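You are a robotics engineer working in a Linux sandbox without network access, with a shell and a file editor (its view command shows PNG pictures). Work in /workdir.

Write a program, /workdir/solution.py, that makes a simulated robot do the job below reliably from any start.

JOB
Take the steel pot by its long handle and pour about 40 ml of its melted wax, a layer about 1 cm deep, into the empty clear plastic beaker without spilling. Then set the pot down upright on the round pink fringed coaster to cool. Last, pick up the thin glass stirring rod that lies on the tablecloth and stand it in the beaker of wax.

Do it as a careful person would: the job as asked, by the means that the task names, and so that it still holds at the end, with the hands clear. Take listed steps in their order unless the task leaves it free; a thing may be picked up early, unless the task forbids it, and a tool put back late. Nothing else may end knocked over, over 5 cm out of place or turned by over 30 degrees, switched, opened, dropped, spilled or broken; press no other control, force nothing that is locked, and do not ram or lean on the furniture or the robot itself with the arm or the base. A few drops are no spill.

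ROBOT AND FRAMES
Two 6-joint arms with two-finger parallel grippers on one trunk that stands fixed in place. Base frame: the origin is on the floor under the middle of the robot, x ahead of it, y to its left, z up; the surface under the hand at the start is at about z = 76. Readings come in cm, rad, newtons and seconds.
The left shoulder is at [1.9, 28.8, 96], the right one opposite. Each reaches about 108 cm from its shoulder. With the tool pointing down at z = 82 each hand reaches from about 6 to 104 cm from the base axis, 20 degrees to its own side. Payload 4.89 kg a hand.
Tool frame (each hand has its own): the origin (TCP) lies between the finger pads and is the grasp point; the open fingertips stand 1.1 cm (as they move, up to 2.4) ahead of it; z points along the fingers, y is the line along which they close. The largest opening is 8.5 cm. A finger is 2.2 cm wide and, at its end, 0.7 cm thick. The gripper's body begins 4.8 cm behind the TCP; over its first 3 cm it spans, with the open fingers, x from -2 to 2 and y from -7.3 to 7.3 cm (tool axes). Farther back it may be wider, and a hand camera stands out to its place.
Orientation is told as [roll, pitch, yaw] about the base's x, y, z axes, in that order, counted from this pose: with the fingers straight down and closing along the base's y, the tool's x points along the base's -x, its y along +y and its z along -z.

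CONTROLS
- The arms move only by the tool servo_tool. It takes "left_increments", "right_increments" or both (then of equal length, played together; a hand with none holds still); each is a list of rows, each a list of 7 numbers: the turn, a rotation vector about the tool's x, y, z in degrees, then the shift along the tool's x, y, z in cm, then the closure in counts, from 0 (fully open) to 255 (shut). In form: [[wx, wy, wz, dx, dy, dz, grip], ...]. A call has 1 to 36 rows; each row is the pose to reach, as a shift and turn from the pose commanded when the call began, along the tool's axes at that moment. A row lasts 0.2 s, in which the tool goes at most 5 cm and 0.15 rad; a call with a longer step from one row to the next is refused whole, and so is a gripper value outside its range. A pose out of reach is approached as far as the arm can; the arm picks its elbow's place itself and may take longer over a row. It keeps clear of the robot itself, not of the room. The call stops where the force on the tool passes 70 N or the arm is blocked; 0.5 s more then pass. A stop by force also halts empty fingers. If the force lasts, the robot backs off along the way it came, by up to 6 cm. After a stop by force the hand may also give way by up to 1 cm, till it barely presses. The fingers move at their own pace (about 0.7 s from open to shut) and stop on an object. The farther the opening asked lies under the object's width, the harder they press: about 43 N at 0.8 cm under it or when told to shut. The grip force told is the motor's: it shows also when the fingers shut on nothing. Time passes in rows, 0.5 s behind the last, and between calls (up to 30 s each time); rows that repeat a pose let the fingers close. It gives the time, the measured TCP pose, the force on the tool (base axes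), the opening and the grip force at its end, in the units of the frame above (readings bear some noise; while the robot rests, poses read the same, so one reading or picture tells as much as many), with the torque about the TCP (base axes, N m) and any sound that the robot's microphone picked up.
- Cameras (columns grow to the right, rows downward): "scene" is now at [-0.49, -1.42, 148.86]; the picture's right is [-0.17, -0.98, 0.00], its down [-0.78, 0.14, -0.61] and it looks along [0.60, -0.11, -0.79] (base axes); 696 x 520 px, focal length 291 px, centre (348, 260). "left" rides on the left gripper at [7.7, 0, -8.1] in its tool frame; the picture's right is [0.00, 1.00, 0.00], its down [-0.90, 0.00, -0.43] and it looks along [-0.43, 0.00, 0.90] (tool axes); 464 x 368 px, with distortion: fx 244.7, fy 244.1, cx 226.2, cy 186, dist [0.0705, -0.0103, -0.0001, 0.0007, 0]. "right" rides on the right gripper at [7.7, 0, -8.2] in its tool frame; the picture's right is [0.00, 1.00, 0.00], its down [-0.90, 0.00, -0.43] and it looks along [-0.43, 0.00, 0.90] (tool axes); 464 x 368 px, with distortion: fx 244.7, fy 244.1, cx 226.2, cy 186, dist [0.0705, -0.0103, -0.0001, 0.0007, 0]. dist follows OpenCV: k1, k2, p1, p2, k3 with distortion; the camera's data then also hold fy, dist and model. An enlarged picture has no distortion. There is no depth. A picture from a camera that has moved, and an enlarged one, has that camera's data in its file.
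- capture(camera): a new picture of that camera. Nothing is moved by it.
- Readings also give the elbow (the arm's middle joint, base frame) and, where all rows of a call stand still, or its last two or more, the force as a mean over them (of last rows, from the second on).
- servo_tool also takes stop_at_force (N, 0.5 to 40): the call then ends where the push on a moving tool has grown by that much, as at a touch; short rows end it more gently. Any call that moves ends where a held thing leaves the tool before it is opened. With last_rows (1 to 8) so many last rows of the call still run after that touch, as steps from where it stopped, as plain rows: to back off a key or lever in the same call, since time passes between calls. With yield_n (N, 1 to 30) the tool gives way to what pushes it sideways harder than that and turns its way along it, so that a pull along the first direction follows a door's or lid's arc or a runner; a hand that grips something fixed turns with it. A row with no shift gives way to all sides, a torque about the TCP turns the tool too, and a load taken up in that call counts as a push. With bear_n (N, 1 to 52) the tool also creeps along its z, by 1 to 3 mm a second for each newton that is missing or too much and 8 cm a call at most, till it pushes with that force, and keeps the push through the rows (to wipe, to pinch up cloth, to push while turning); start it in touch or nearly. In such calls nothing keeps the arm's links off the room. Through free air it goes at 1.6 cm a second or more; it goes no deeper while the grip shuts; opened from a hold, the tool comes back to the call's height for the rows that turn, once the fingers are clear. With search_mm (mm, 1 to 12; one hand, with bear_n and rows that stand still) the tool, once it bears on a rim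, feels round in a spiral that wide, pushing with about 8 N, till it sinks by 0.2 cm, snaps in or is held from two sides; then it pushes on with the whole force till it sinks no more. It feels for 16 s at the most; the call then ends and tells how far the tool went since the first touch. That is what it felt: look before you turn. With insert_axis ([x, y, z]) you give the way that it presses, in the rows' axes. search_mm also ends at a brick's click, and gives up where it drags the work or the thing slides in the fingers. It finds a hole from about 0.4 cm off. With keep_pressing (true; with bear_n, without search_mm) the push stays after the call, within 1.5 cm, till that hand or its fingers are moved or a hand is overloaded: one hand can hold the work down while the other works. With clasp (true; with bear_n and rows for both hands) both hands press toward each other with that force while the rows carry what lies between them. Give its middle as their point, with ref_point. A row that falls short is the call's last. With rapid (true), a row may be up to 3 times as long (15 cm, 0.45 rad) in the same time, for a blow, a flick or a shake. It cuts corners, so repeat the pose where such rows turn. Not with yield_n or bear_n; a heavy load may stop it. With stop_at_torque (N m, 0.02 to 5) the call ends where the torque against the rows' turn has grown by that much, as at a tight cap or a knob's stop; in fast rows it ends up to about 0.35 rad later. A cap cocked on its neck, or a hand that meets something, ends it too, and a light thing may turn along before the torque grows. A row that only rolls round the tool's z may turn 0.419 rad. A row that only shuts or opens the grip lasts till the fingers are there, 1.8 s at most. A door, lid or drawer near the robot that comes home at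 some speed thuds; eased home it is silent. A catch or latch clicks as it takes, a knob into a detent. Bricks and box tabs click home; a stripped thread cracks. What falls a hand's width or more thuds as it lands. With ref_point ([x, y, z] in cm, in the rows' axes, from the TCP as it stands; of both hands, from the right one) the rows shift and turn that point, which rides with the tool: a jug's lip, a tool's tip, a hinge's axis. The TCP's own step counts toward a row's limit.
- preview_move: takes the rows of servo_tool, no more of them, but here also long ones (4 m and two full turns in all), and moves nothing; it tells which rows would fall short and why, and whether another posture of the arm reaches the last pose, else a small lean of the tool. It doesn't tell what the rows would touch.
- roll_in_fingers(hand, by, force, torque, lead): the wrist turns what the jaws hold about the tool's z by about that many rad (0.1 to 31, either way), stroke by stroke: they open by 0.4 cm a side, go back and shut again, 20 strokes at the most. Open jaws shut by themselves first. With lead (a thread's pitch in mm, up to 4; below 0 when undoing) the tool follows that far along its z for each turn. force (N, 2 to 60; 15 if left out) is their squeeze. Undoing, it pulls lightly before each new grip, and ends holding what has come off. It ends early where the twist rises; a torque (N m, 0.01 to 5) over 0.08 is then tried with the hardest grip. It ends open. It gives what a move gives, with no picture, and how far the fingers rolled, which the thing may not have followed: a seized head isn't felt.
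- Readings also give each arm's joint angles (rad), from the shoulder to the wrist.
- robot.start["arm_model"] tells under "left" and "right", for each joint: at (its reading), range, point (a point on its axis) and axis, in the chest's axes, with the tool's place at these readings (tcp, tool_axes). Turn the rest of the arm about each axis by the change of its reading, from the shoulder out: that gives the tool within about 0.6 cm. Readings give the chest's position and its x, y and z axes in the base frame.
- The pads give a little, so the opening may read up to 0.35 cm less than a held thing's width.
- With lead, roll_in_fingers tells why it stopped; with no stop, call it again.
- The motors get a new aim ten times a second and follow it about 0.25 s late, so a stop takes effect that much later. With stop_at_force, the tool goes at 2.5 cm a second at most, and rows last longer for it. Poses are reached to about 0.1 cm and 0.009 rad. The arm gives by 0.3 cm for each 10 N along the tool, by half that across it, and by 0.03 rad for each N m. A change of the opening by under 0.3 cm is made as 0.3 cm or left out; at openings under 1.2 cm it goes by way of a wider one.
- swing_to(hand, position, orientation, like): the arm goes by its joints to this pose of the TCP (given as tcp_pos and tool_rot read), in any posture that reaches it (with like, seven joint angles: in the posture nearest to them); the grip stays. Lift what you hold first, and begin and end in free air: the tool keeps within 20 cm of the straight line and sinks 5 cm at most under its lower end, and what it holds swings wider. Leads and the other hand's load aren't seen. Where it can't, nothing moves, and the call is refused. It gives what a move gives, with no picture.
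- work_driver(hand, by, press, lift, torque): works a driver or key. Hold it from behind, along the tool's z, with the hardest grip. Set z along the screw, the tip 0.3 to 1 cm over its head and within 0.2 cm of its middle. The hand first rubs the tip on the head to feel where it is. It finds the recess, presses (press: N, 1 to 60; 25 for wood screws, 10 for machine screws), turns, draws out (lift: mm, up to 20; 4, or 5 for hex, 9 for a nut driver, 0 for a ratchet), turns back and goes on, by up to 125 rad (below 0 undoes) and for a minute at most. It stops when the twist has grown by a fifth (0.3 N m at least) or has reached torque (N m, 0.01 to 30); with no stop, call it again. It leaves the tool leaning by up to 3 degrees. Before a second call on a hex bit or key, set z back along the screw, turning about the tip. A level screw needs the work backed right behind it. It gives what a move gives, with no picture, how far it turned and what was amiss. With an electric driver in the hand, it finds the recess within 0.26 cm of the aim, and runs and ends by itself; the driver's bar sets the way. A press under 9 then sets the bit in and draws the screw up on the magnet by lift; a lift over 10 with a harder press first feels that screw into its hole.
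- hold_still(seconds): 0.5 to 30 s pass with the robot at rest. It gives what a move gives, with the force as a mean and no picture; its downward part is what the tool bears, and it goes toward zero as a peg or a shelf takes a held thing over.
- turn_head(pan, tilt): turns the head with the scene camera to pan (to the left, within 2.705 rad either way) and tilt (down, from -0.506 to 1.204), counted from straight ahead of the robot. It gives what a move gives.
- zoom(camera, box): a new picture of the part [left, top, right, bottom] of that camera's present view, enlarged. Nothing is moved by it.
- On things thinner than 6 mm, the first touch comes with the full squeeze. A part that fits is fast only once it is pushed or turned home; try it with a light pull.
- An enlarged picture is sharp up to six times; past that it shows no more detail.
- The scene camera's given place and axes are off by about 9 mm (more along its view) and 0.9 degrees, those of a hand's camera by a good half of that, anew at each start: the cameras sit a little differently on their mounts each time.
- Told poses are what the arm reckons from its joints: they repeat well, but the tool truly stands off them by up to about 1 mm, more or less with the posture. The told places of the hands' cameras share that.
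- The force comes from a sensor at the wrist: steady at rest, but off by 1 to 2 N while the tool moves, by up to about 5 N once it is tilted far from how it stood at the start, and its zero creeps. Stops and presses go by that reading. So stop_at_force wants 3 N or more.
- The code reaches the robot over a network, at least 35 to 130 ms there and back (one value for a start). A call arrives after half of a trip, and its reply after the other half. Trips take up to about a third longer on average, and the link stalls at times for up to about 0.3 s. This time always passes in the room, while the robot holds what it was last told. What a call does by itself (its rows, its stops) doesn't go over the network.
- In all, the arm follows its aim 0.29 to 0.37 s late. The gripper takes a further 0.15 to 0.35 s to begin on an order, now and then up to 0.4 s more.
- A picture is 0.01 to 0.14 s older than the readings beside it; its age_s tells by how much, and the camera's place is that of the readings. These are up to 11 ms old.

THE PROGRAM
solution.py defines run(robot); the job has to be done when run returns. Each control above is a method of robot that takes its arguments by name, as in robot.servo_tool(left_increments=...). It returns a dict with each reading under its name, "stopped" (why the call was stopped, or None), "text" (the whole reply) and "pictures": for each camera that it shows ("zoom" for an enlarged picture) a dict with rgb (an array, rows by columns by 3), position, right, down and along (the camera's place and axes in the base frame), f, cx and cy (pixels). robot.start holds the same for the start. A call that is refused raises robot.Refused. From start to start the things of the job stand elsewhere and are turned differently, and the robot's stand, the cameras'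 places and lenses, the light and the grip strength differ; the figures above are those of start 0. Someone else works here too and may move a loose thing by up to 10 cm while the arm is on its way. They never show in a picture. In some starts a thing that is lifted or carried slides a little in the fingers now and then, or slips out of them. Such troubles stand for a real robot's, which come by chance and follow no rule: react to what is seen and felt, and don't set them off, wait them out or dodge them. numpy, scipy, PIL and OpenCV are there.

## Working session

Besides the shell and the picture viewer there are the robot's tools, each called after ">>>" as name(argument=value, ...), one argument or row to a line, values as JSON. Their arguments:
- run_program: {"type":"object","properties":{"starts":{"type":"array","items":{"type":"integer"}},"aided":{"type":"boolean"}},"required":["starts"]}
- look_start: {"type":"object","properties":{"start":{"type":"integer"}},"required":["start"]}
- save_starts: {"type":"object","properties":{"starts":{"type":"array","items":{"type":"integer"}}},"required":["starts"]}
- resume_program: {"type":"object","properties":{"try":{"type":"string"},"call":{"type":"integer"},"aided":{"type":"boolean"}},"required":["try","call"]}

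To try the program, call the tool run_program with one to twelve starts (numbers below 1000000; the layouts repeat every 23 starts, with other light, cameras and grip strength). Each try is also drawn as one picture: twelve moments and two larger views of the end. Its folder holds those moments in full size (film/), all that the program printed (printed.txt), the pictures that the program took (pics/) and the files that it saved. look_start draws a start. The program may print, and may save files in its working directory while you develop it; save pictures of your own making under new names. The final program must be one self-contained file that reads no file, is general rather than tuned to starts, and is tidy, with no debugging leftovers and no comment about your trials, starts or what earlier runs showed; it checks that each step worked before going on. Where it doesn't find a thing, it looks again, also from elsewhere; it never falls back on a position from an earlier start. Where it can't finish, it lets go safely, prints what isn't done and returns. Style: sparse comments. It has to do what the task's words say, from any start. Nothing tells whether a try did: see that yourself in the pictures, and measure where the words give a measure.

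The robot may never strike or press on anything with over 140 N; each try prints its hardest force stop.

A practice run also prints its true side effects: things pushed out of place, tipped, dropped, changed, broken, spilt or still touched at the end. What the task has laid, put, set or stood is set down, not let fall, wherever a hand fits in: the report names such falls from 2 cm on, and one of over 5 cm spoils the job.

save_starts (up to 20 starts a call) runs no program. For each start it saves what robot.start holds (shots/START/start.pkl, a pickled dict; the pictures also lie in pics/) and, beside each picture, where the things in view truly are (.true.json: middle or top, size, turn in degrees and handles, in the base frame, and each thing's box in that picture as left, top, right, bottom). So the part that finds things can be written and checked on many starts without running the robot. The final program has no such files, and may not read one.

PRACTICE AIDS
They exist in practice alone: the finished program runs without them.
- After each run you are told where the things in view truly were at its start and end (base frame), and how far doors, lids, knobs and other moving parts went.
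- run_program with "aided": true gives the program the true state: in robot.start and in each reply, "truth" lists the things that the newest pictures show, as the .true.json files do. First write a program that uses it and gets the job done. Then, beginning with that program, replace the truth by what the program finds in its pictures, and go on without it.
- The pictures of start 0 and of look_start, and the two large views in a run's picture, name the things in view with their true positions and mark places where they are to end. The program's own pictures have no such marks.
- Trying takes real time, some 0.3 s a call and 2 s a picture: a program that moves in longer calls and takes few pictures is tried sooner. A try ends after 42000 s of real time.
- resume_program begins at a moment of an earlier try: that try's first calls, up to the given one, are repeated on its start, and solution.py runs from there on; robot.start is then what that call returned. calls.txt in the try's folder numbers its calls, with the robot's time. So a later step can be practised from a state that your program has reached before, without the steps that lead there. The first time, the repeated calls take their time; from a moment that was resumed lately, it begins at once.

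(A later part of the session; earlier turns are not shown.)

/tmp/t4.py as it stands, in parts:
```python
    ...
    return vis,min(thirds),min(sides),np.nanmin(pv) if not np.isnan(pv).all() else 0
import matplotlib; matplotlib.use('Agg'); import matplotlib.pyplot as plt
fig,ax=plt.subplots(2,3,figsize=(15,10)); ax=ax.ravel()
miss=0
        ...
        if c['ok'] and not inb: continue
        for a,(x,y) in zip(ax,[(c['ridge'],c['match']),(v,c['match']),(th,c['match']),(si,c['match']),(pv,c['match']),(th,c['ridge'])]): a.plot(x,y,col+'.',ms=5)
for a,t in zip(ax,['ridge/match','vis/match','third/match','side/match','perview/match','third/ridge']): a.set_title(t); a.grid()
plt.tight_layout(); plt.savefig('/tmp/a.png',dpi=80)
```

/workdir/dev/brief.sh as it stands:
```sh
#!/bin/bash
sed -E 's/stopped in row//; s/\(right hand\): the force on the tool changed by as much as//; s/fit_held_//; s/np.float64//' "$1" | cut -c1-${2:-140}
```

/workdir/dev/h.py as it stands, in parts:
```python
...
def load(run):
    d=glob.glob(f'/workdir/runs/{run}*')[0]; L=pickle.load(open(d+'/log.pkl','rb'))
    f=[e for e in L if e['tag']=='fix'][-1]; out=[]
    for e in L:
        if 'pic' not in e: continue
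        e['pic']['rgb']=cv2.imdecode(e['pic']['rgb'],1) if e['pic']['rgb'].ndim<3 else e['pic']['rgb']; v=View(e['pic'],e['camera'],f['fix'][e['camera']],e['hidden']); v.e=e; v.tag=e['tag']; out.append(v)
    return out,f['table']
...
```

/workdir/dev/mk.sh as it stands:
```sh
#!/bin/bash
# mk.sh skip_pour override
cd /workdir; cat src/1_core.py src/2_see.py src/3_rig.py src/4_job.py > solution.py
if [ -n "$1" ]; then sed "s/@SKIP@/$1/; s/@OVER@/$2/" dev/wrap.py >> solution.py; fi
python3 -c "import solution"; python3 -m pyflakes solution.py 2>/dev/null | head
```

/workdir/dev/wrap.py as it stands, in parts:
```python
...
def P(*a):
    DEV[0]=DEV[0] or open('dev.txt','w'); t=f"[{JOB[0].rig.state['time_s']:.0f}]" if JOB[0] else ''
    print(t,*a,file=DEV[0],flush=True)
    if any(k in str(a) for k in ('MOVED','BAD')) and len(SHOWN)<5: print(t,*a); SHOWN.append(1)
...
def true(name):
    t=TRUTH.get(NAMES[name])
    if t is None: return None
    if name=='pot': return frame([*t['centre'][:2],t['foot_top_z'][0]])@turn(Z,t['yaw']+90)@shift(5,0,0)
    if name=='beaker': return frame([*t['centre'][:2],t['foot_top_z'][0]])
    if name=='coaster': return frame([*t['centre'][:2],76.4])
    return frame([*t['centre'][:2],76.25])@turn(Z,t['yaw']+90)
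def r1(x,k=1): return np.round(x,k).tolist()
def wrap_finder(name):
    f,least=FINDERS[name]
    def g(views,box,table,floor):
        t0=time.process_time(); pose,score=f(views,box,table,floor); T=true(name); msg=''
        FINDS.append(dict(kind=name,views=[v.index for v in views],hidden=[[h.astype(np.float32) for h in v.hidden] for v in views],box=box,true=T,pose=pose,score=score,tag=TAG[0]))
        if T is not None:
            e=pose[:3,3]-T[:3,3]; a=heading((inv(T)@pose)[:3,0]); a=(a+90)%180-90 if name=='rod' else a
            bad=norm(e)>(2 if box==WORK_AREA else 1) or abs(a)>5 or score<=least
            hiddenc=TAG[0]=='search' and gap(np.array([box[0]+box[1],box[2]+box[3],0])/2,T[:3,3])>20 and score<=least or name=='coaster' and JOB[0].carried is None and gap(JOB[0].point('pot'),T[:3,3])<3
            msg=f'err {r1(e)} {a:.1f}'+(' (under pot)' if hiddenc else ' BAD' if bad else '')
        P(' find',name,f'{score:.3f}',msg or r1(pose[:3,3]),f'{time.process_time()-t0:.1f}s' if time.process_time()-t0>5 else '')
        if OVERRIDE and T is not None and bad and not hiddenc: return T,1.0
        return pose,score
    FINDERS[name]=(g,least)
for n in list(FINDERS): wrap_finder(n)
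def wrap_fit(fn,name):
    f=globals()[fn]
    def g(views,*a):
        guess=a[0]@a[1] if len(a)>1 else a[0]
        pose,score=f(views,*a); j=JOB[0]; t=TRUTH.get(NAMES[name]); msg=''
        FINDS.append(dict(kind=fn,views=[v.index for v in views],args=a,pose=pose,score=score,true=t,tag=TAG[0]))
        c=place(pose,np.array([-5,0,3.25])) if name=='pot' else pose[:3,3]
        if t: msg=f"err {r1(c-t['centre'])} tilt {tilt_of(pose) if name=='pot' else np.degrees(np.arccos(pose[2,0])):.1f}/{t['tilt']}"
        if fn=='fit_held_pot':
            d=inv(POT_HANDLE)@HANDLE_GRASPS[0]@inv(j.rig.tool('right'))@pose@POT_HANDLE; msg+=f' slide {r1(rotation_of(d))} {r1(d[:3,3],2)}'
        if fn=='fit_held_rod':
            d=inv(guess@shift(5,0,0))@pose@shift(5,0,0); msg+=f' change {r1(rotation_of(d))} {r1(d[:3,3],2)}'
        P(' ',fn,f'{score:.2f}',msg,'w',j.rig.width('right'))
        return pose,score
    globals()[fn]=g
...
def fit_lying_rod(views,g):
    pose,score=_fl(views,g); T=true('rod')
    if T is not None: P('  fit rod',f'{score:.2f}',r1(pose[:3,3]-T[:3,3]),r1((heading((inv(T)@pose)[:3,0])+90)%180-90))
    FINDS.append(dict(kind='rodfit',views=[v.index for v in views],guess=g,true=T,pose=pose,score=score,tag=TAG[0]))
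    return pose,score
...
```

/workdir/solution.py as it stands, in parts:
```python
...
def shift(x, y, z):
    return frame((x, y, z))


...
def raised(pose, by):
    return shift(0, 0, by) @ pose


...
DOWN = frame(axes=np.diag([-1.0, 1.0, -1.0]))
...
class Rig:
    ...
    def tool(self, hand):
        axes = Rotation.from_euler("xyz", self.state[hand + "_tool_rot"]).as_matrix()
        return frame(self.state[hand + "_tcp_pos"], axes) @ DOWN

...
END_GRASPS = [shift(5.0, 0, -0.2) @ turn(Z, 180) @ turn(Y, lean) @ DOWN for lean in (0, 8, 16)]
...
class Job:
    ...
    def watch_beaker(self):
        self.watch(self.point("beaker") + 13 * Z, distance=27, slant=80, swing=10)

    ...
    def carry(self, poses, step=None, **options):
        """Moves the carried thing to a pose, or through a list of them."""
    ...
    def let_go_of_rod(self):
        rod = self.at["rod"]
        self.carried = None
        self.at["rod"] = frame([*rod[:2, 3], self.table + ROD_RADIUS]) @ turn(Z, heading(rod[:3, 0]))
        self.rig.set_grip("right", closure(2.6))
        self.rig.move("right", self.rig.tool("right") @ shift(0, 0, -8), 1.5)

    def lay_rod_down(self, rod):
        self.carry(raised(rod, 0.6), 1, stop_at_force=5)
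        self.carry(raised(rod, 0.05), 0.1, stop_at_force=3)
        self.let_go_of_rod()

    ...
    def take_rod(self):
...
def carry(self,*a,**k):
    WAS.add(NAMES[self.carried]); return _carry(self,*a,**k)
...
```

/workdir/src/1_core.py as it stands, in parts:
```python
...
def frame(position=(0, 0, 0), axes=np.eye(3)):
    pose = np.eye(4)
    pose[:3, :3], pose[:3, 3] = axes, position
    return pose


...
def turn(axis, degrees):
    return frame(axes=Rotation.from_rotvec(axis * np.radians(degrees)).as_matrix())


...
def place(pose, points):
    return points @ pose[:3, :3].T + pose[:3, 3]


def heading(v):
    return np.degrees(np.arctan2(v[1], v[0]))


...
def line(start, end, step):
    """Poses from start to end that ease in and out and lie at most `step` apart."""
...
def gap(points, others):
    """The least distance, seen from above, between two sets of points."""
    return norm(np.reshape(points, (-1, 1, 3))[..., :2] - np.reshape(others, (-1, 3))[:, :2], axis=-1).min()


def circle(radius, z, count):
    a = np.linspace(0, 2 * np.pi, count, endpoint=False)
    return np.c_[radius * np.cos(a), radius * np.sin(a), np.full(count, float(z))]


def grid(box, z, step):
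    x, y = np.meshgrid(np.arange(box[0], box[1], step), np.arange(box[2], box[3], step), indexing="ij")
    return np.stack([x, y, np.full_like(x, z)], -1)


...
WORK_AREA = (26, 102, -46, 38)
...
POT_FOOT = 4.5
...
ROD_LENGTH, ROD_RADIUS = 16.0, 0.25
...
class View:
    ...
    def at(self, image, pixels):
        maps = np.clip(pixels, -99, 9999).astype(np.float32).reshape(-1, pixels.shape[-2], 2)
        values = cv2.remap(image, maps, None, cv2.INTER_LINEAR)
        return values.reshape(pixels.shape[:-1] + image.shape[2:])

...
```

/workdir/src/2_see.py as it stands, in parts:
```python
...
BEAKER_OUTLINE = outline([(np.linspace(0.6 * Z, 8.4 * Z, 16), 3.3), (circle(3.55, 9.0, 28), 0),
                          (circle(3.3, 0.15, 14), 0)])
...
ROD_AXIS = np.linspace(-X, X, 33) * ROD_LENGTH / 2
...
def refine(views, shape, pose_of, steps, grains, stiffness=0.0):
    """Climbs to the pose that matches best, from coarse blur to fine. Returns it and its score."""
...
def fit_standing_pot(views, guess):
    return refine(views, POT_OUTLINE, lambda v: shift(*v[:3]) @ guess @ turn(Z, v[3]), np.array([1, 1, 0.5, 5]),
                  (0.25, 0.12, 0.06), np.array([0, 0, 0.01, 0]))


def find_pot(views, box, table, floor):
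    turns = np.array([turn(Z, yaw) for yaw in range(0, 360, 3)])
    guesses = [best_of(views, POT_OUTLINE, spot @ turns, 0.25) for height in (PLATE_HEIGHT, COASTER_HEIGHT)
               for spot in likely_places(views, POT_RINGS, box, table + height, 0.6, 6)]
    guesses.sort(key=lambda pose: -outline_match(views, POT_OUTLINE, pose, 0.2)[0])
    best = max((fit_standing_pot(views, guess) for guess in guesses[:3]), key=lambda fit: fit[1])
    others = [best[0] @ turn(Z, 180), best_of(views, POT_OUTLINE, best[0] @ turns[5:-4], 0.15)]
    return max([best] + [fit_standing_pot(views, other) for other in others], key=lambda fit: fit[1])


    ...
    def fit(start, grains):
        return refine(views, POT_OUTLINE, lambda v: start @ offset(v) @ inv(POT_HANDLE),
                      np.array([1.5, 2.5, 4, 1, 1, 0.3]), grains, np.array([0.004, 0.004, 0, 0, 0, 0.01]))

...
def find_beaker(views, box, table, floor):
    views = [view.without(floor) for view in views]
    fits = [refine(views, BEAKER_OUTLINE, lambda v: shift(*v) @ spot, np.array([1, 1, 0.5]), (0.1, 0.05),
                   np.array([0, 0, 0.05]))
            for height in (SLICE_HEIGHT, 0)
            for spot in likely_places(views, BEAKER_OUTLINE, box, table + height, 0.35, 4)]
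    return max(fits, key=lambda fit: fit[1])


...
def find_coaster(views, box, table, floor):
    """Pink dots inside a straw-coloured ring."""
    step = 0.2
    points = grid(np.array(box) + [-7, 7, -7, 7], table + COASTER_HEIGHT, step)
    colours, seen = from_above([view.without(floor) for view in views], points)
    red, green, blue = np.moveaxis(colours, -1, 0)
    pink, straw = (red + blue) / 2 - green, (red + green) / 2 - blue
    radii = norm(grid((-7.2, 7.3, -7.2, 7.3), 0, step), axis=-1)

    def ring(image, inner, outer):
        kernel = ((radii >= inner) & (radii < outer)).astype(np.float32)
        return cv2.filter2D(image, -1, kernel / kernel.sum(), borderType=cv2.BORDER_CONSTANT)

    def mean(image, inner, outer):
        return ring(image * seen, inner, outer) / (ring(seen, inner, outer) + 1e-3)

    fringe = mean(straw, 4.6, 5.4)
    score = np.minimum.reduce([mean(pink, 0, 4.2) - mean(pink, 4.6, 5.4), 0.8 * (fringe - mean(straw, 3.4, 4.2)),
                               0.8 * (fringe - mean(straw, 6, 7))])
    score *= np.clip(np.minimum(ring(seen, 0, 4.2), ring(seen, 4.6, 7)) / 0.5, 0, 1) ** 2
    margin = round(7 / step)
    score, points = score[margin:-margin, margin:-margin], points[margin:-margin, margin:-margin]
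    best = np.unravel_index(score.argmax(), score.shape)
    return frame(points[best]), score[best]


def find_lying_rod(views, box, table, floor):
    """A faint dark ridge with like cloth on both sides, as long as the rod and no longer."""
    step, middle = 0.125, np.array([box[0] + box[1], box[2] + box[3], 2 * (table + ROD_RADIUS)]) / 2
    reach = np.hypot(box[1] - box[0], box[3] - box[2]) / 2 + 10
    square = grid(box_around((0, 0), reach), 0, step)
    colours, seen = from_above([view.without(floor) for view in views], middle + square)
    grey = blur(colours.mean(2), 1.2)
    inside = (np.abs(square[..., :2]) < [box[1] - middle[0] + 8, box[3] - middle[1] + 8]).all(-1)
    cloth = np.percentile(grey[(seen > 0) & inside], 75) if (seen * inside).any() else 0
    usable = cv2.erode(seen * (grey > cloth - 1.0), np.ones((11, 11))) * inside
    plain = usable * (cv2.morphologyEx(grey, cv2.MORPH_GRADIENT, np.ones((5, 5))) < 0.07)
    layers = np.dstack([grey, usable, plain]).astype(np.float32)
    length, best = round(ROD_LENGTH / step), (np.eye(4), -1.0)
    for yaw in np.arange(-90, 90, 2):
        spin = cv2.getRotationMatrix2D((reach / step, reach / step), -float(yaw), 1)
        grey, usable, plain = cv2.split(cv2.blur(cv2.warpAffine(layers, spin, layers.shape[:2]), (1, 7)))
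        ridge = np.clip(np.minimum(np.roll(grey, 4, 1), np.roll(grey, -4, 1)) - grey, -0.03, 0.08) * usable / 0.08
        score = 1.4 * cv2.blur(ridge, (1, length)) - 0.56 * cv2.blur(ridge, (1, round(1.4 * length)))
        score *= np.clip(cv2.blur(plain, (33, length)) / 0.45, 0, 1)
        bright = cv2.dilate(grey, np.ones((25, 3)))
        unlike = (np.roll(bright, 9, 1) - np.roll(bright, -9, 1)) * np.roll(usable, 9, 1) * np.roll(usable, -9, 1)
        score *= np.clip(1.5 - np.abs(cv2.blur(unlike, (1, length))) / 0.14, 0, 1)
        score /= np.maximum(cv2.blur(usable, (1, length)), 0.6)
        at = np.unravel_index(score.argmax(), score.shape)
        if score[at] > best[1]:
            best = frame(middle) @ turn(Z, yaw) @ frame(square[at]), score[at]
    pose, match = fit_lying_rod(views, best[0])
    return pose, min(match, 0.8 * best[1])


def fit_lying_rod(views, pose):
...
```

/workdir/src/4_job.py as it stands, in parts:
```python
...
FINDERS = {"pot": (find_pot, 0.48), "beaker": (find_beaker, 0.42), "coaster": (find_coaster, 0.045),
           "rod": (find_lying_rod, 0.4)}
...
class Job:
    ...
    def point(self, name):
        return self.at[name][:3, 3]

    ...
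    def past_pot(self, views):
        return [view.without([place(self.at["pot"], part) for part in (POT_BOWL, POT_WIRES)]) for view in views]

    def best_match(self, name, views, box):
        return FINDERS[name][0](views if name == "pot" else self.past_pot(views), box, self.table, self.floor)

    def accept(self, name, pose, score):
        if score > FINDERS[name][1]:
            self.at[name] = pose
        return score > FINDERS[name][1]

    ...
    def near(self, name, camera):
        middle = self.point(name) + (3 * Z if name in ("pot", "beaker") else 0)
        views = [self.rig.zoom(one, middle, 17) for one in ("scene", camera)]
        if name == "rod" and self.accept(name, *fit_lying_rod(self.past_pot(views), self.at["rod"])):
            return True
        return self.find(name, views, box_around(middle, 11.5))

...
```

```bash
cd /workdir && python3 - <<'EOF'
s=open('/tmp/t4.py').read()
s=s.replace("import matplotlib; matplotlib.use('Agg'); import matplotlib.pyplot as plt\nfig,ax=plt.subplots(2,3,figsize=(15,10)); ax=ax.ravel()","""ax=[np.full((440,440,3),255,np.uint8) for _ in range(6)]
def px(x,y): return (int(40+x*360),int(400-y*380))
for a in ax:
    for k in range(0,11):
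        cv2.line(a,px(k/10,0),px(k/10,1),(220,)*3); cv2.line(a,px(0,k/10),px(1,k/10),(220,)*3)
        cv2.putText(a,str(k),px(k/10-.01,-.05),0,.4,(0,0,0)); cv2.putText(a,str(k),px(-.06,k/10),0,.4,(0,0,0))""")
s=s.replace("a.plot(x,y,col+'.',ms=5)","cv2.circle(a,px(min(x,1.08),y),2,{'r':(0,0,255),'g':(0,160,0),'b':(255,0,0)}[col],-1)")
s=s.replace("a.set_title(t); a.grid()","cv2.putText(a,t,(50,15),0,.5,(0,0,0))").replace("plt.tight_layout(); plt.savefig('/tmp/a.png',dpi=80)","cv2.imwrite('/tmp/a.png',np.vstack([np.hstack(ax[:3]),np.hstack(ax[3:])]))")
open('/tmp/t4.py','w').write(s)
EOF
python3 /tmp/t4.py
```

```text
MISS 021_start10 draw_rod_to_edge ['scene', 'right'] [ 39.8  -17.8   76.25] True [(np.float32(0.43), np.float64(0.26), array([18.76, 22.01])), (np.float32(0.38), np.float64(0.23), array([12.38, 24.02]))]
MISS 021_start10 draw_rod_to_edge ['scene', 'right'] [ 39.8  -17.8   76.25] True [(np.float32(0.39), np.float64(0.23), array([12.24, 22.76])), (np.float32(0.38), np.float64(0.25), array([18.16, 22.22]))]
MISS 021_start13 draw_rod_to_edge ['scene', 'right'] [ 34.9  -17.9   76.25] True [(np.float32(0.3), np.float64(-0.0), array([ 9.75, 30.58])), (np.float32(0.29), np.float64(0.01), array([ 6.45, 10.13]))]
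MISS 021_start13 draw_rod_to_edge ['scene', 'right'] [ 34.9  -17.9   76.25] True [(np.float32(0.32), np.float64(0.07), array([16.13, -9.5 ])), (np.float32(0.31), np.float64(0.24), array([24.35,  0.43]))]
MISS 021_start4 draw_rod_to_edge ['scene', 'right'] [ 34.8  -22.8   76.25] True [(np.float32(0.35), np.float64(0.1), array([13.53, 28.29])), (np.float32(0.31), np.float64(-0.0), array([ 9.48, 30.68]))]
MISS 021_start4 draw_rod_to_edge ['scene', 'right'] [ 34.8  -22.8   76.25] True [(np.float32(0.34), np.float64(0.22), array([13.29, 27.32])), (np.float32(0.32), np.float64(0.02), array([16.96, -9.25]))]
```

View /tmp/a.png

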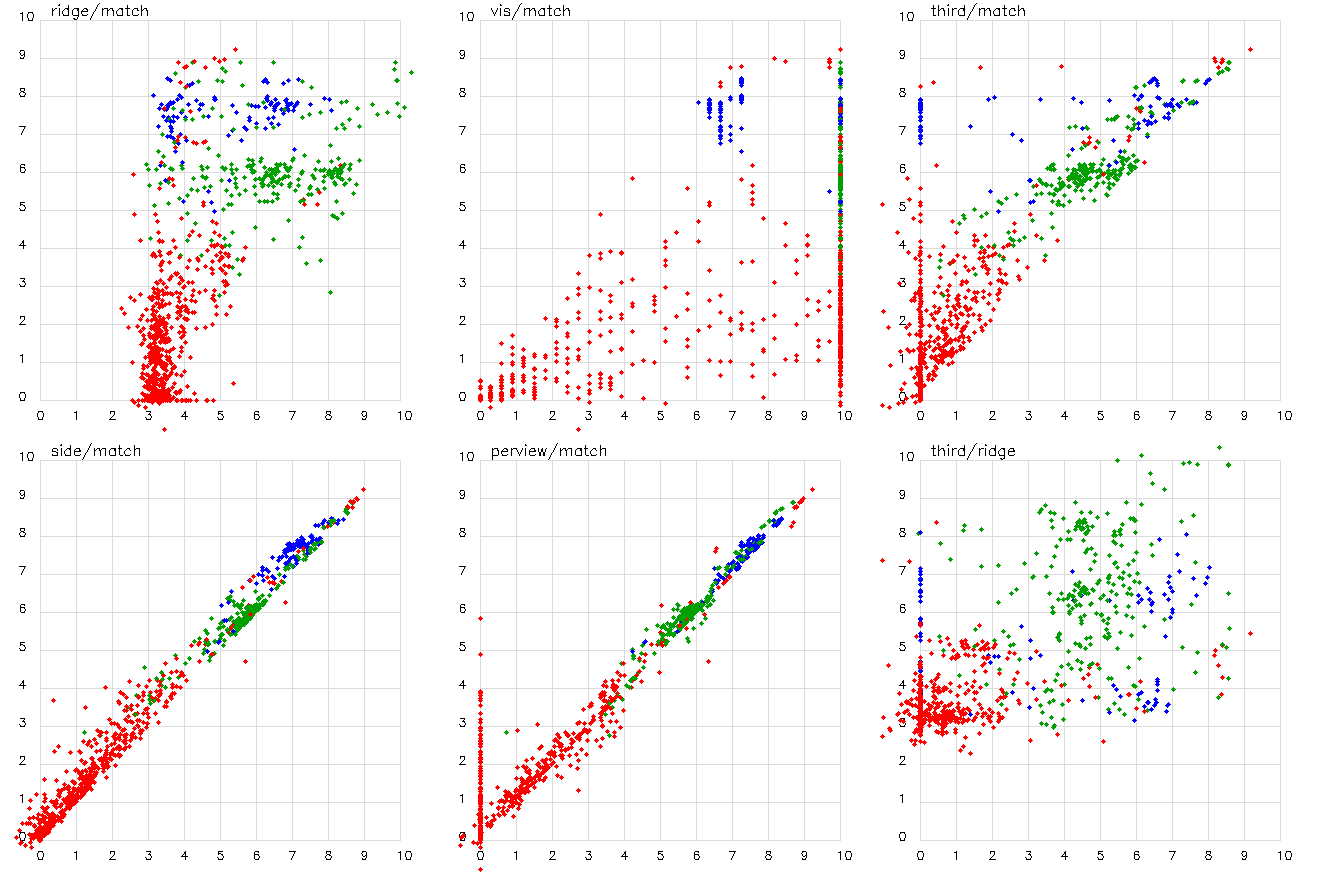

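```bash
cd /workdir && cat > /tmp/t5.py <<'EOF'
exec(open('/workdir/dev/h.py').read())
R=pickle.load(open('/tmp/rodc.pkl','rb'))
def feats(c):
    S,N=c['parts']
    vis=(N.mean(1)>0.5).any(0).mean()
    thirds=[S[:,:,i:i+11].sum()/max(N[:,:,i:i+11].sum(),11) for i in (0,11,22)]
    return vis,min(thirds)
for r in R:
    for c in r['C']:
        if not c['ok'] and c['match']>0.46:
            e=inv(r['edge'])@c['pose']
            print(r['run'],r['tag'][:9],r['cams'][-1],'ridge %.2f match %.2f vis %.2f third %.2f'%(c['ridge'],c['match'],*feats(c)),'err',c['err'].round(1),'edge',e[:2,3].round(1),round(heading(e[:3,0])))
print()
for r in R:
    b=r['box']; t=r['true'][:3,3]; inb=b[0]<t[0]<b[1] and b[2]<t[1]<b[3]
    ok=[c for c in r['C'] if c['ok']]
    if inb and ok:
        c=max(ok,key=lambda c:c['ridge'])
        if c['match']<0.47 or c['ridge']<0.55: print('weak',r['run'],r['tag'][:9],r['cams'][-1],'rank',[id(x) for x in r['C']].index(id(c)),'ridge %.2f match %.2f vis %.2f third %.2f'%(c['ridge'],c['match'],*feats(c)),c['err'].round(1),place(inv(r['edge']),t)[:2].round(1))
EOF
python3 /tmp/t5.py
```

```text
021_start10 draw_rod_ right ridge 0.74 match 0.51 vis 0.76 third -0.10 err [-6.4 -0. ] edge [4.1 9. ] 2
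021_start13 get_ready scene ridge 0.39 match 0.84 vis 0.67 third 0.04 err [ 42.  -26.7] edge [ 52.6 -17.7] 84
021_start13 draw_rod_ right ridge 0.77 match 0.51 vis 0.76 third -0.14 err [-6.5 -0. ] edge [4.1 9. ] 2
021_start14 get_ready scene ridge 0.50 match 0.89 vis 0.97 third 0.82 err [ 42.4 -26.3] edge [ 52.9 -12.3] 83
021_start14 draw_rod_ right ridge 0.78 match 0.55 vis 0.76 third -0.12 err [-6.4 -0.1] edge [ 4.2 13.9] 2
021_start4 get_ready scene ridge 0.45 match 0.68 vis 1.00 third 0.47 err [ 46.4 -17.9] edge [ 56.9 -13.9] -8
021_start7 take_rod right ridge 0.84 match 0.62 vis 0.76 third 0.05 err [-6.3  0. ] edge [4.2 9. ] 2
021_start7 draw_rod_ right ridge 0.73 match 0.53 vis 0.76 third -0.03 err [-6.4 -0.1] edge [4.1 8.9] 2
021_start9 get_ready scene ridge 0.43 match 0.68 vis 1.00 third 0.45 err [ 46.5 -17.8] edge [ 57.1 -13.8] -8
021_start9 draw_rod_ right ridge 0.32 match 0.49 vis 0.33 third 0.00 err [ 6.5 22.2] edge [17.1 26.2] -54
021_start9 draw_rod_ right ridge 0.36 match 0.58 vis 0.42 third -0.03 err [-10.2  -0.1] edge [-1.4 -5.2] 0
022_start13 get_ready scene ridge 0.41 match 0.82 vis 0.67 third 0.00 err [ 41.8 -26.7] edge [ 52.4 -17.7] 82
022_start13 take_rod right ridge 0.33 match 0.56 vis 0.58 third 0.00 err [  3.9 -22.1] edge [-1.1 31.6] -82
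022_start14 get_ready scene ridge 0.51 match 0.90 vis 0.97 third 0.84 err [ 42.4 -26.4] edge [ 52.9 -12.4] 82
022_start15 get_ready scene ridge 0.48 match 0.90 vis 0.82 third 0.82 err [ 42.6 -26.6] edge [ 53.1 -17.6] 82
022_start4 get_ready scene ridge 0.44 match 0.68 vis 1.00 third 0.47 err [ 46.4 -17.9] edge [ 57.  -13.9] -8
022_start9 get_ready scene ridge 0.46 match 0.68 vis 1.00 third 0.49 err [ 46.4 -18. ] edge [ 57. -14.] -8
024_start12 get_ready scene ridge 0.54 match 0.92 vis 1.00 third 0.92 err [ 42.4 -26.7] edge [ 53.  -12.7] 82
024_start16 get_ready scene ridge 0.48 match 0.47 vis 1.00 third 0.09 err [24.6  6.8] edge [35.1 15.8] 59
024_start16 take_rod right ridge 0.37 match 0.58 vis 0.73 third 0.41 err [-2. 13.] edge [ 8.6 22. ] -16
024_start17 get_ready scene ridge 0.43 match 0.89 vis 0.85 third 0.84 err [ 42.4 -26.7] edge [ 52.9 -17.7] 82
024_start3 get_ready scene ridge 0.46 match 0.87 vis 0.97 third 0.83 err [ 42.1 -26.2] edge [ 52.3 -13. ] 81
025_start16 take_rod right ridge 0.37 match 0.56 vis 0.76 third 0.32 err [-2.  13.1] edge [ 8.7 22.1] -16
025_start5 get_ready scene ridge 0.41 match 0.88 vis 0.73 third 0.39 err [ 42.3 -26.6] edge [ 52.7 -17.6] 82
026_start23 get_ready scene ridge 0.40 match 0.69 vis 1.00 third 0.47 err [ 46.4 -17.8] edge [ 56.7 -13.8] -8
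026_start23 take_rod right ridge 0.33 match 0.47 vis 0.61 third 0.00 err [-3.4 22.3] edge [-0.6 26.5] -87
026_start24 get_ready scene ridge 0.40 match 0.87 vis 0.70 third 0.17 err [ 42.4 -26.6] edge [ 53.  -17.6] 82
026_start25 take_rod right ridge 0.46 match 0.52 vis 0.64 third 0.00 err [ 2.3 15.4] edge [12.8 24.4] -19
026_start25 take_rod right ridge 0.45 match 0.51 vis 0.64 third 0.00 err [ 2.3 15.4] edge [12.8 24.4] -19
026_start26 get_ready scene ridge 0.38 match 0.89 vis 0.97 third 0.84 err [ 41.9 -26.3] edge [ 52.6 -12.3] 83
034_start101 get_ready scene ridge 0.38 match 0.68 vis 1.00 third 0.58 err [ 46.5 -17.6] edge [ 57.  -13.6] -9
035_start101 get_ready scene ridge 0.38 match 0.69 vis 1.00 third 0.58 err [54.8 -7. ] edge [ 56.8 -14.5] -10
035_start101 search left ridge 0.26 match 0.49 vis 1.00 third 0.31 err [68.4 50.3] edge [72.4 42.4] 62
035_start101 search left ridge 0.42 match 0.76 vis 1.00 third 0.61 err [54.9 -7.2] edge [ 56.9 -14.6] -9
035_start101 search left ridge 0.34 match 0.62 vis 1.00 third 0.62 err [54.7 -7.7] edge [ 56.7 -15.1] -16
035_start101 search left ridge 0.39 match 0.48 vis 0.79 third -0.02 err [32.8 18.6] edge [35.6 11.9] 44
035_start101 search left ridge 0.26 match 0.59 vis 1.00 third 0.51 err [77.4 62. ] edge [81.8 53.8] 14
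035_start101 search left ridge 0.35 match 0.77 vis 1.00 third 0.60 err [54.8 -7.2] edge [ 56.8 -14.6] -9
035_start101 search left ridge 0.49 match 0.47 vis 0.85 third 0.26 err [33.  18.6] edge [35.9 11.9] 43
036_start101 get_ready scene ridge 0.38 match 0.66 vis 1.00 third 0.49 err [48.3 -6.4] edge [ 56.7 -14.5] -10

weak 021_start13 draw_rod_ right rank 0 ridge 0.52 match 0.70 vis 0.67 third 0.00 [ 0. -0.] [2.5 9.1]
weak 021_start14 draw_rod_ right rank 0 ridge 0.49 match 0.79 vis 0.70 third 0.19 [0.3 0.1] [ 3.4 14.4]
weak 021_start14 draw_rod_ right rank 0 ridge 0.49 match 0.79 vis 0.70 third 0.33 [0.  0.1] [ 3.4 14.4]
weak 021_start14 draw_rod_ right rank 0 ridge 0.48 match 0.80 vis 0.70 third 0.21 [0.2 0.1] [ 3.4 14.4]
weak 021_start4 draw_rod_ right rank 0 ridge 0.53 match 0.71 vis 0.67 third 0.00 [0.2 0.1] [2.3 4.2]
weak 021_start4 grip_rod_ right rank 0 ridge 0.54 match 0.76 vis 0.67 third 0.00 [0.2 0. ] [2.3 4.2]
weak 021_start7 draw_rod_ right rank 1 ridge 0.41 match 0.54 vis 1.00 third 0.40 [ 0.1 -0. ] [10.5  9. ]
weak 021_start9 draw_rod_ right rank 0 ridge 0.40 match 0.61 vis 1.00 third 0.35 [ 0.1 -0. ] [ 8.8 -5.4]
weak 021_start9 draw_rod_ right rank 0 ridge 0.39 match 0.62 vis 1.00 third 0.37 [ 0.1 -0. ] [ 8.8 -5.4]
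weak 024_start12 take_rod right rank 0 ridge 0.53 match 0.58 vis 1.00 third 0.31 [-0.2 -0. ] [2.5 5.3]
weak 025_start5 take_rod right rank 0 ridge 0.40 match 0.63 vis 1.00 third 0.55 [0.2 0.1] [ 2.3 -1.5]
weak 026_start23 get_ready scene rank 0 ridge 0.65 match 0.42 vis 1.00 third 0.26 [-0.1  0.6] [10.4  4. ]
weak 035_start101 get_ready scene rank 1 ridge 0.47 match 0.55 vis 0.97 third 0.20 [0.7 0.1] [ 2.3 -5.5]
weak 035_start101 search left rank 1 ridge 0.48 match 0.52 vis 1.00 third 0.31 [0.  0.1] [ 2.3 -5.5]
weak 035_start101 search left rank 1 ridge 0.48 match 0.50 vis 1.00 third 0.22 [0.4 0.2] [ 2.3 -5.5]
```

```bash
cd /workdir && cat > /tmp/t6.py <<'EOF'
exec(open('/workdir/dev/h.py').read())
R=pickle.load(open('/tmp/rodc.pkl','rb'))
def sc(c): return c['ridge']*np.clip((c['match']-0.2)/0.3,0,1.15)
rows=[]
for r in R:
    b=r['box']; t=r['true'][:3,3]; inb=b[0]<t[0]<b[1] and b[2]<t[1]<b[3]
    if r['run'].startswith('021') and r['tag'].startswith('draw'): continue
    T=[sc(c) for c in r['C'][:4] if c['ok']]; Fa=[(sc(c),c) for c in r['C'][:4] if not c['ok'] and abs(c['err'][1])>1]
    f=max(Fa,key=lambda x:x[0]) if Fa else (0,None)
    rows.append((r,max(T) if T and inb else np.nan,f))
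for name,sel in (('whole',lambda r:r['tag']=='get_ready'),('search',lambda r:r['tag']=='search'),('near',lambda r:r['tag'] not in('search','get_ready'))):
    S=[x for x in rows if sel(x[0])]
    print(name,len(S),'true',np.sort([x[1] for x in S])[:12]); print('  false',np.sort([x[2][0] for x in S])[::-1][:14])
    for r,t,f in S:
        if f[0]>t-0.1 or name=='near' and f[0]>0.3: print('    ',r['run'],r['tag'],round(t,2),round(f[0],2),round(f[1]['ridge'],2),round(f[1]['match'],2),(inv(r['edge'])@f[1]['pose'])[:2,3].round(1))
EOF
python3 /tmp/t6.py
```

```text
whole 36 true [0.54 0.66 0.68 0.68 0.69 0.69 0.69 0.71 0.71 0.73 0.78 0.78]
  false [0.63 0.59 0.56 0.53 0.52 0.49 0.46 0.45 0.44 0.43 0.43 0.34 0.32 0.32]
     035_start101 get_ready 0.54 0.44 0.38 0.69 [ 56.8 -14.5]
search 8 true [0.48 0.51  nan  nan  nan  nan  nan  nan]
  false [0.48 0.43 0.38 0.36 0.33 0.3  0.26 0.25]
     035_start101 search 0.48 0.43 0.49 0.47 [35.9 11.9]
near 104 true [0.46 0.6  0.63 0.67 0.69 0.69 0.7  0.72 0.72 0.72 0.73 0.73]
  false [0.48 0.43 0.42 0.38 0.38 0.34 0.33 0.26 0.24 0.22 0.21 0.19 0.17 0.15]
     022_start13 take_rod 0.67 0.38 0.33 0.56 [-1.1 31.6]
     024_start16 take_rod 0.95 0.42 0.37 0.58 [ 8.6 22. ]
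     025_start16 take_rod 0.91 0.43 0.37 0.56 [ 8.7 22.1]
     026_start25 take_rod 0.99 0.48 0.46 0.52 [12.8 24.4]
     035_start101 take_rod nan 0.38 0.5 0.43 [10.9 35.2]
     035_start101 take_rod nan 0.34 0.49 0.41 [11.  35.3]
     035_start101 take_rod nan 0.33 0.48 0.41 [11.  35.2]
```

```bash
cd /workdir && python3 - <<'EOF'
def edit(p,pairs):
    s=open(p).read()
    for a,b in pairs:
        assert s.count(a)==1,(a,s.count(a)); s=s.replace(a,b)
    open(p,'w').write(s)
edit('src/2_see.py',[
('''    return max([best] + [fit_standing_pot(views, other) for other in others], key=lambda fit: fit[1])
''','''    return [best] + [fit_standing_pot(views, other) for other in others]
'''),
('''    fits = [refine(views, BEAKER_OUTLINE,''','''    return [refine(views, BEAKER_OUTLINE,'''),
('''0.35, 4)]
    return max(fits, key=lambda fit: fit[1])
''','''0.35, 4)]
'''),
('''    return frame(points[best]), score[best]
''','''    return [(frame(points[best]), score[best])]
'''),
('''    length, best = round(ROD_LENGTH / step), (np.eye(4), -1.0)
''','''    length, ridges, matches = round(ROD_LENGTH / step), [], []
'''),
('''        if score[at] > best[1]:
            best = frame(middle) @ turn(Z, yaw) @ frame(square[at]), score[at]
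    pose, match = fit_lying_rod(views, best[0])
    return pose, min(match, 0.8 * best[1])
''','''        ridges.append((frame(middle) @ turn(Z, yaw) @ frame(square[at]), score[at]))
    while ridges and len(matches) < 4:
        guess, score = max(ridges, key=lambda ridge: ridge[1])
        ridges = [ridge for ridge in ridges if gap(ridge[0][:3, 3], guess[:3, 3]) > 4]
        pose, match = fit_lying_rod(views, guess)
        matches.append((pose, score * np.clip((match - 0.2) / 0.3, 0, 1.15)))
    return matches
'''),
])
edit('src/4_job.py',[
('''        return FINDERS[name][0](views if name == "pot" else self.past_pot(views), box, self.table, self.floor)
''','''        matches = FINDERS[name][0](views if name == "pot" else self.past_pot(views), box, self.table, self.floor)
        if name == "rod":
            matches = [self.weigh_rod(*match) for match in matches]
        return max(matches, key=lambda match: match[1])

    def weigh_rod(self, pose, score):
        """Discounts a match that runs into the pot, as its handle's shadow does, or lies far from where the rod was."""
        if gap(place(pose, ROD_AXIS), self.point("pot")) < POT_FOOT - 0.5:
            return pose, 0.0
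        return pose, score - np.clip((gap(pose[:3, 3], self.at.get("rod", pose)[:3, 3]) - 15) / 100, 0, 0.12)
'''),
('''        if name == "rod" and self.accept(name, *fit_lying_rod(self.past_pot(views), self.at["rod"])):
''','''        if name == "rod" and self.accept(name, *self.weigh_rod(*fit_lying_rod(self.past_pot(views), self.at[name]))):
'''),
])
s=open('dev/wrap.py').read()
a=s.index('def wrap_finder'); b=s.index('def wrap_fit')
s=s[:a]+'''_bm=Job.best_match
def best_match(self,name,views,box):
    least=FINDERS[name][1]
    t0=time.process_time(); pose,score=_bm(self,name,views,box); T=true(name); msg=''
    views=views if name=='pot' else self.past_pot(views)
    FINDS.append(dict(kind=name,views=[v.index for v in views],hidden=[[h.astype(np.float32) for h in v.hidden] for v in views],box=box,true=T,pose=pose,score=score,tag=TAG[0]))
    if T is not None:
        e=pose[:3,3]-T[:3,3]; a=heading((inv(T)@pose)[:3,0]); a=(a+90)%180-90 if name=='rod' else a
        bad=norm(e)>(2 if box==WORK_AREA else 1) or abs(a)>5 or score<=least
        hiddenc=TAG[0]=='search' and gap(np.array([box[0]+box[1],box[2]+box[3],0])/2,T[:3,3])>20 or name=='coaster' and JOB[0].carried is None and gap(JOB[0].point('pot'),T[:3,3])<3
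        msg=f'err {r1(e)} {a:.1f}'+(' (n/a)' if hiddenc else ' BAD' if bad else '')
    P(' find',name,f'{score:.3f}',msg or r1(pose[:3,3]),f'{time.process_time()-t0:.1f}s' if time.process_time()-t0>5 else '')
    return pose,score
Job.best_match=best_match
'''+s[b:]
s=s.replace("    if T is not None: P('  fit rod'","    if T is not None and norm(pose[:3,3]-T[:3,3])<3: P('  fit rod'")
open('dev/wrap.py','w').write(s)
EOF
grep -n -A4 "^def gap" src/1_core.py; awk 'length>120' src/*.py; dev/mk.sh 2 0; cat /tmp/shim.py >> solution.py; python3 -c "import solution"
```

```text
86:def gap(points, others):
87-    """The least distance, seen from above, between two sets of points."""
88-    return norm(np.reshape(points, (-1, 1, 3))[..., :2] - np.reshape(others, (-1, 3))[:, :2], axis=-1).min()
89-
90-
```

>>> resume_program(
  try="032_start101",
  call=247,
  aided=true,
)

```text
start 101: the program ran to its end; ended at 514 s after 159 calls; force stops 0; side effects: none; picture: runs/037_start101/film.png
truly, at the start (base frame, cm): melting pot middle [78.2, 12.4, 86.4], turned -109.0 degrees; plastic beaker middle [76.8, -5.5, 81.6], turned -132.0 degrees; fringed coaster middle [57.3, -1.4, 76.2], turned 87.0 degrees; glass stirring rod middle [43.0, -23.0, 76.2], turned -90.0 degrees; wax beaker top [76.8, -5.5, 77.5], turned -132.0 degrees; power strip switch middle [61.9, 26.2, 79.0], turned to 12.0 degrees (shut -12.0, open 12.0); hot plate plug middle [70.0, 26.3, 79.0], turned -90.0 degrees; empty tealight tin middle [77.5, 30.6, 86.8], turned -93.0 degrees; power strip middle [66.3, 26.3, 77.4], turned -90.0 degrees; empty tealight tin middle [80.1, 29.5, 87.2], turned -80.0 degrees; hot plate cord middle [63.8, 20.7, 74.9]; empty tealight tin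 middle [75.0, 34.6, 85.5], turned -90.0 degrees; empty tealight tin middle [74.9, 37.8, 87.0], turned -107.0 degrees; empty tealight tin middle [82.9, 31.5, 87.8], turned -76.0 degrees; empty tealight tin middle [78.6, 35.2, 86.0], turned 172.0 degrees; heat dial middle [78.6, 4.9, 78.2], turned to 0.0 degrees (shut 0.0, open 180.0)
truly, at the end (base frame, cm): melting pot middle [53.0, 0.0, 79.6], turned -104.0 degrees; plastic beaker middle [76.8, -5.5, 81.6], turned -132.0 degrees; fringed coaster middle [57.3, -1.4, 76.2], turned 87.0 degrees; glass stirring rod middle [78.0, -4.3, 84.2], turned 146.0 degrees; wax beaker top [76.8, -5.5, 77.5], turned -132.0 degrees; empty tealight tin middle [74.9, 37.8, 87.0], turned -107.0 degrees; empty tealight tin middle [75.0, 34.6, 85.5], turned -90.0 degrees; power strip switch middle [61.9, 26.2, 79.0], turned to 12.0 degrees (shut -12.0, open 12.0); empty tealight tin middle [77.5, 30.6, 86.8], turned -93.0 degrees; empty tealight tin middle [78.6, 35.2, 86.0], turned 172.0 degrees; empty tealight tin middle [80.1, 29.5, 87.2], turned -80.0 degrees; empty tealight tin middle [80.9, 38.1, 85.9], turned -103.0 degrees; empty tealight tin middle [82.1, 36.7, 87.3], turned -89.0 degrees; hot plate plug middle [70.0, 26.3, 79.0], turned -90.0 degrees; power strip middle [66.3, 26.3, 77.4], turned -90.0 degrees
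truly, parts that move: power strip switch turns from -12 (shut) to 12 (open) degrees: 12 at the start, 12 to 12 on the way, 12 at the end; heat dial turns from 0 (shut) to 180 (open) degrees: 0 at the start, 0 to 0 on the way, 0 at the end
Trouble: the rod slipped out of the fingers.
Trouble: the rod slipped out of the fingers.
depth 0.0 tilt 0
```

```bash
cd /workdir && dev/brief.sh runs/037_start101/dev.txt 140 | sed -n '3,200p'
```

```text
[349] edge [32.45, -27.0, 75.97] 0.0 0.8199999928474426
[349]  find pot 0.862 err [-0.1, 0.0, 0.0] 0.0 
[349]  find coaster 0.029 err [24.7, -43.6, -0.0] 0.0 (n/a) 
[349]   fit rod 0.52 [1.0, 0.1, -0.0] 1.8
[349]   fit rod 0.55 [1.1, 0.1, -0.0] 2.0
[349]  find rod 0.534 err [1.0, 0.1, -0.0] 1.8 
[349] search
[360]  find beaker 0.272 err [-6.6, 23.0, -1.2] 0.0 (n/a) 
[364]  find beaker 0.482 err [0.0, -0.0, 0.1] 0.0 
[368]  find beaker 0.318 err [-19.4, 8.3, -0.1] 0.0 (n/a) 
[371]  find beaker 0.191 err [-46.2, -2.9, -1.1] 0.0 (n/a) 
[371] pour_wax
[371] pour_wax -> True
[371] set_pot_on_coaster
[371] set_pot_on_coaster -> True
[376]  find beaker 0.519 err [0.1, -0.1, -0.0] 0.0 
[376] take_rod
[379]   fit rod 0.53 [-0.2, 0.2, -0.0] 1.6
[379] grip_rod_end
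[382]   fit rod 0.51 [-0.7, 0.1, -0.0] 0.5
[392]   grip 255 w 0.41 gf 36.6 tcp [29.09, -32.46, 76.02] F [-0.2, 0.0, 1.0]
[394]   ! right  5 (right hand): the held thing left the tool; the commanded  miss [0.01, -0.0, 0.02] 0.0 at [29.1, -32.46, 79.64] F [-0.2, 
[394] let_go_of_rod
[395]   grip 177 w 2.59 gf 0.1 tcp [29.11, -32.46, 79.63] F [-0.4, 0.4, -0.2]
[397]  find beaker 0.516 err [0.1, -0.1, -0.0] 0.0 
[397] take_rod
[402]   fit rod 0.52 [-1.5, 0.1, -0.0] 0.5
[402] grip_rod_end
[404]   fit rod 0.53 [-0.3, 0.1, -0.0] 1.8
[414]   grip 255 w 0.41 gf 36.9 tcp [29.42, -32.51, 76.02] F [-0.7, -0.3, 0.9]
[417]   ! right  6 (right hand): the held thing left the tool; the commanded  miss [0.02, 0.01, 0.04] 0.2 at [37.44, -32.38, 80.06] F [-0.4,
[417] let_go_of_rod
[418]   grip 177 w 2.59 gf 0.1 tcp [37.43, -32.36, 80.07] F [-0.8, -0.3, 0.6]
[420]  find beaker 0.522 err [0.1, -0.0, 0.0] 0.0 
[420] take_rod
[425]   fit rod 0.58 [0.2, 0.0, -0.0] -0.0
[427]   fit rod 0.60 [0.2, 0.0, -0.0] 0.2
[427] draw_rod_to_edge
[429]   fit rod 0.56 [0.0, 0.0, -0.0] -0.0
[431]   fit rod 0.50 [0.2, 0.0, -0.0] 0.5
[437]   ! right  11  miss [0.08, -0.03, 0.75] 0.1 at [39.39, -32.39, 78.42] F [0.2, 0.4, 0.3]
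[439]   grip 255 w 0.43 gf 37.4 tcp [39.39, -32.39, 78.45] F [-1.5, -0.8, 3.1]
[448] let_go_of_rod
[450]   grip 177 w 2.59 gf 0.0 tcp [35.02, -24.03, 78.48] F [0.0, -0.3, 0.6]
[455]   fit rod 0.73 [0.1, 0.0, -0.0] -0.1
[455] grip_rod_end
[457]   fit rod 0.75 [0.1, 0.0, -0.0] -0.1
[466]   grip 255 w 0.41 gf 37.1 tcp [29.74, -24.09, 76.06] F [-0.4, 0.4, 1.1]
[470] bring_rod_to_beaker
[483]   rod 0.67 err [0.1, 0.0, 0.0] tilt 21.8/22 change [0.0, -0.2, -0.0] [0.0, -0.01, -0.06] w 0.41
[483]  find beaker 0.578 err [0.1, -0.0, -0.1] 0.0 
[485] bring_rod_to_beaker -> True
[485] lower_rod
[488]   rod 0.56 err [0.0, 0.1, 0.0] tilt 22.6/22 change [-0.0, 0.4, 0.0] [0.0, -0.02, -0.02] w 0.41
[497] let_go_of_rod
[498]   grip 177 w 2.59 gf 0.2 tcp [79.78, -2.99, 89.5] F [0.3, 0.5, 1.1]
[500] stand_back
[508] rod_in_beaker
[508]  find beaker 0.493 err [-0.0, 0.1, -0.0] 0.0 
[508]   find_standing_rod 0.51 err [-0.0, 0.1, 0.1] tilt 35.0/34 w 2.59
[508] rod_in_beaker -> True
[508] pot_on_coaster
[508] pot_on_coaster -> True
[508] finish
[514] stand_back
[514] wall 484 cpu 24 {'melting pot': ([53.0, 0.0, 79.6], -104.0, 0), 'plastic beaker': ([76.8, -5.5, 81.6], -132.0, 0), 'fringed coaster': 
```

```bash
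cd /workdir && cat > /tmp/x.py <<'EOF'


def stand_rod(self):
    import collections
    res=collections.defaultdict(list)
    self.watch_beaker()
    for lean in (16,0,8,16,0,8,16,0,8,16,0,8):
        END_GRASPS[:]=[shift(5.0, 0, -0.2) @ turn(Z, 180) @ turn(Y, lean) @ DOWN]
        try:
            self.take_rod()
            self.carry(raised(self.home, 4), 2); self.lay_rod_down(self.home); res[lean].append('ok')
        except Slipped:
            res[lean].append('slip %.1f'%(self.rig.tool('right')[2,3]-76)); self.let_go_of_rod()
    print(dict(res)); return True
Job.stand_rod=stand_rod
EOF
dev/mk.sh 2 0; cat /tmp/shim.py /tmp/x.py >> solution.py; python3 -c "import solution"
```

```text
(no output)
```

>>> resume_program(
  try="032_start101",
  call=221,
  aided=true,
)

```text
start 101: the program ran to its end; ended at 699 s after 301 calls; force stops 0; side effects: none; picture: runs/038_start101/film.png
truly, at the start (base frame, cm): melting pot middle [78.2, 12.4, 86.4], turned -109.0 degrees; plastic beaker middle [76.8, -5.5, 81.6], turned -132.0 degrees; fringed coaster middle [57.3, -1.4, 76.2], turned 87.0 degrees; glass stirring rod middle [43.0, -23.0, 76.2], turned -90.0 degrees; wax beaker top [76.8, -5.5, 77.5], turned -132.0 degrees; power strip switch middle [61.9, 26.2, 79.0], turned to 12.0 degrees (shut -12.0, open 12.0); hot plate plug middle [70.0, 26.3, 79.0], turned -90.0 degrees; empty tealight tin middle [77.5, 30.6, 86.8], turned -93.0 degrees; power strip middle [66.3, 26.3, 77.4], turned -90.0 degrees; empty tealight tin middle [80.1, 29.5, 87.2], turned -80.0 degrees; hot plate cord middle [63.8, 20.7, 74.9]; empty tealight tin middle [75.0, 34.6, 85.5], turned -90.0 degrees; empty tealight tin middle [74.9, 37.8, 87.0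], turned -107.0 degrees; empty tealight tin middle [82.9, 31.5, 87.8], turned -76.0 degrees; empty tealight tin middle [78.6, 35.2, 86.0], turned 172.0 degrees; heat dial middle [78.6, 4.9, 78.2], turned to 0.0 degrees (shut 0.0, open 180.0)
truly, at the end (base frame, cm): melting pot middle [53.0, 0.0, 79.6], turned -104.0 degrees; plastic beaker middle [76.8, -5.5, 81.6], turned -132.0 degrees; fringed coaster middle [57.3, -1.4, 76.2], turned 87.0 degrees; glass stirring rod middle [34.3, -24.2, 76.2], turned -91.0 degrees; wax beaker top [76.8, -5.5, 77.5], turned -132.0 degrees; empty tealight tin middle [74.9, 37.8, 87.0], turned -107.0 degrees; empty tealight tin middle [75.0, 34.6, 85.5], turned -90.0 degrees; power strip switch middle [61.9, 26.2, 79.0], turned to 12.0 degrees (shut -12.0, open 12.0); empty tealight tin middle [77.5, 30.6, 86.8], turned -93.0 degrees; empty tealight tin middle [78.6, 35.2, 86.0], turned 172.0 degrees; empty tealight tin middle [80.1, 29.5, 87.2], turned -80.0 degrees; empty tealight tin middle [80.9, 38.1, 85.9], turned -103.0 degrees; empty tealight tin middle [82.1, 36.7, 87.3], turned -89.0 degrees; hot plate plug middle [70.0, 26.3, 79.0], turned -90.0 degrees; power strip middle [66.3, 26.3, 77.4], turned -90.0 degrees
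truly, parts that move: power strip switch turns from -12 (shut) to 12 (open) degrees: 12 at the start, 12 to 12 on the way, 12 at the end; heat dial turns from 0 (shut) to 180 (open) degrees: 0 at the start, 0 to 0 on the way, 0 at the end
{16: ['ok', 'ok', 'slip 3.6', 'ok'], 0: ['ok', 'slip 3.6', 'ok', 'ok'], 8: ['ok', 'slip 3.7', 'ok', 'slip 3.7']}
depth 0.0 tilt 0
```

```bash
cd /workdir && dev/mk.sh && grep -c "truth\|pickle\|dev wrapper" solution.py; awk 'length>120' solution.py; wc -l solution.py; cp solution.py src/solution_v2.py.bak
```

```text
0
1386 solution.py
```

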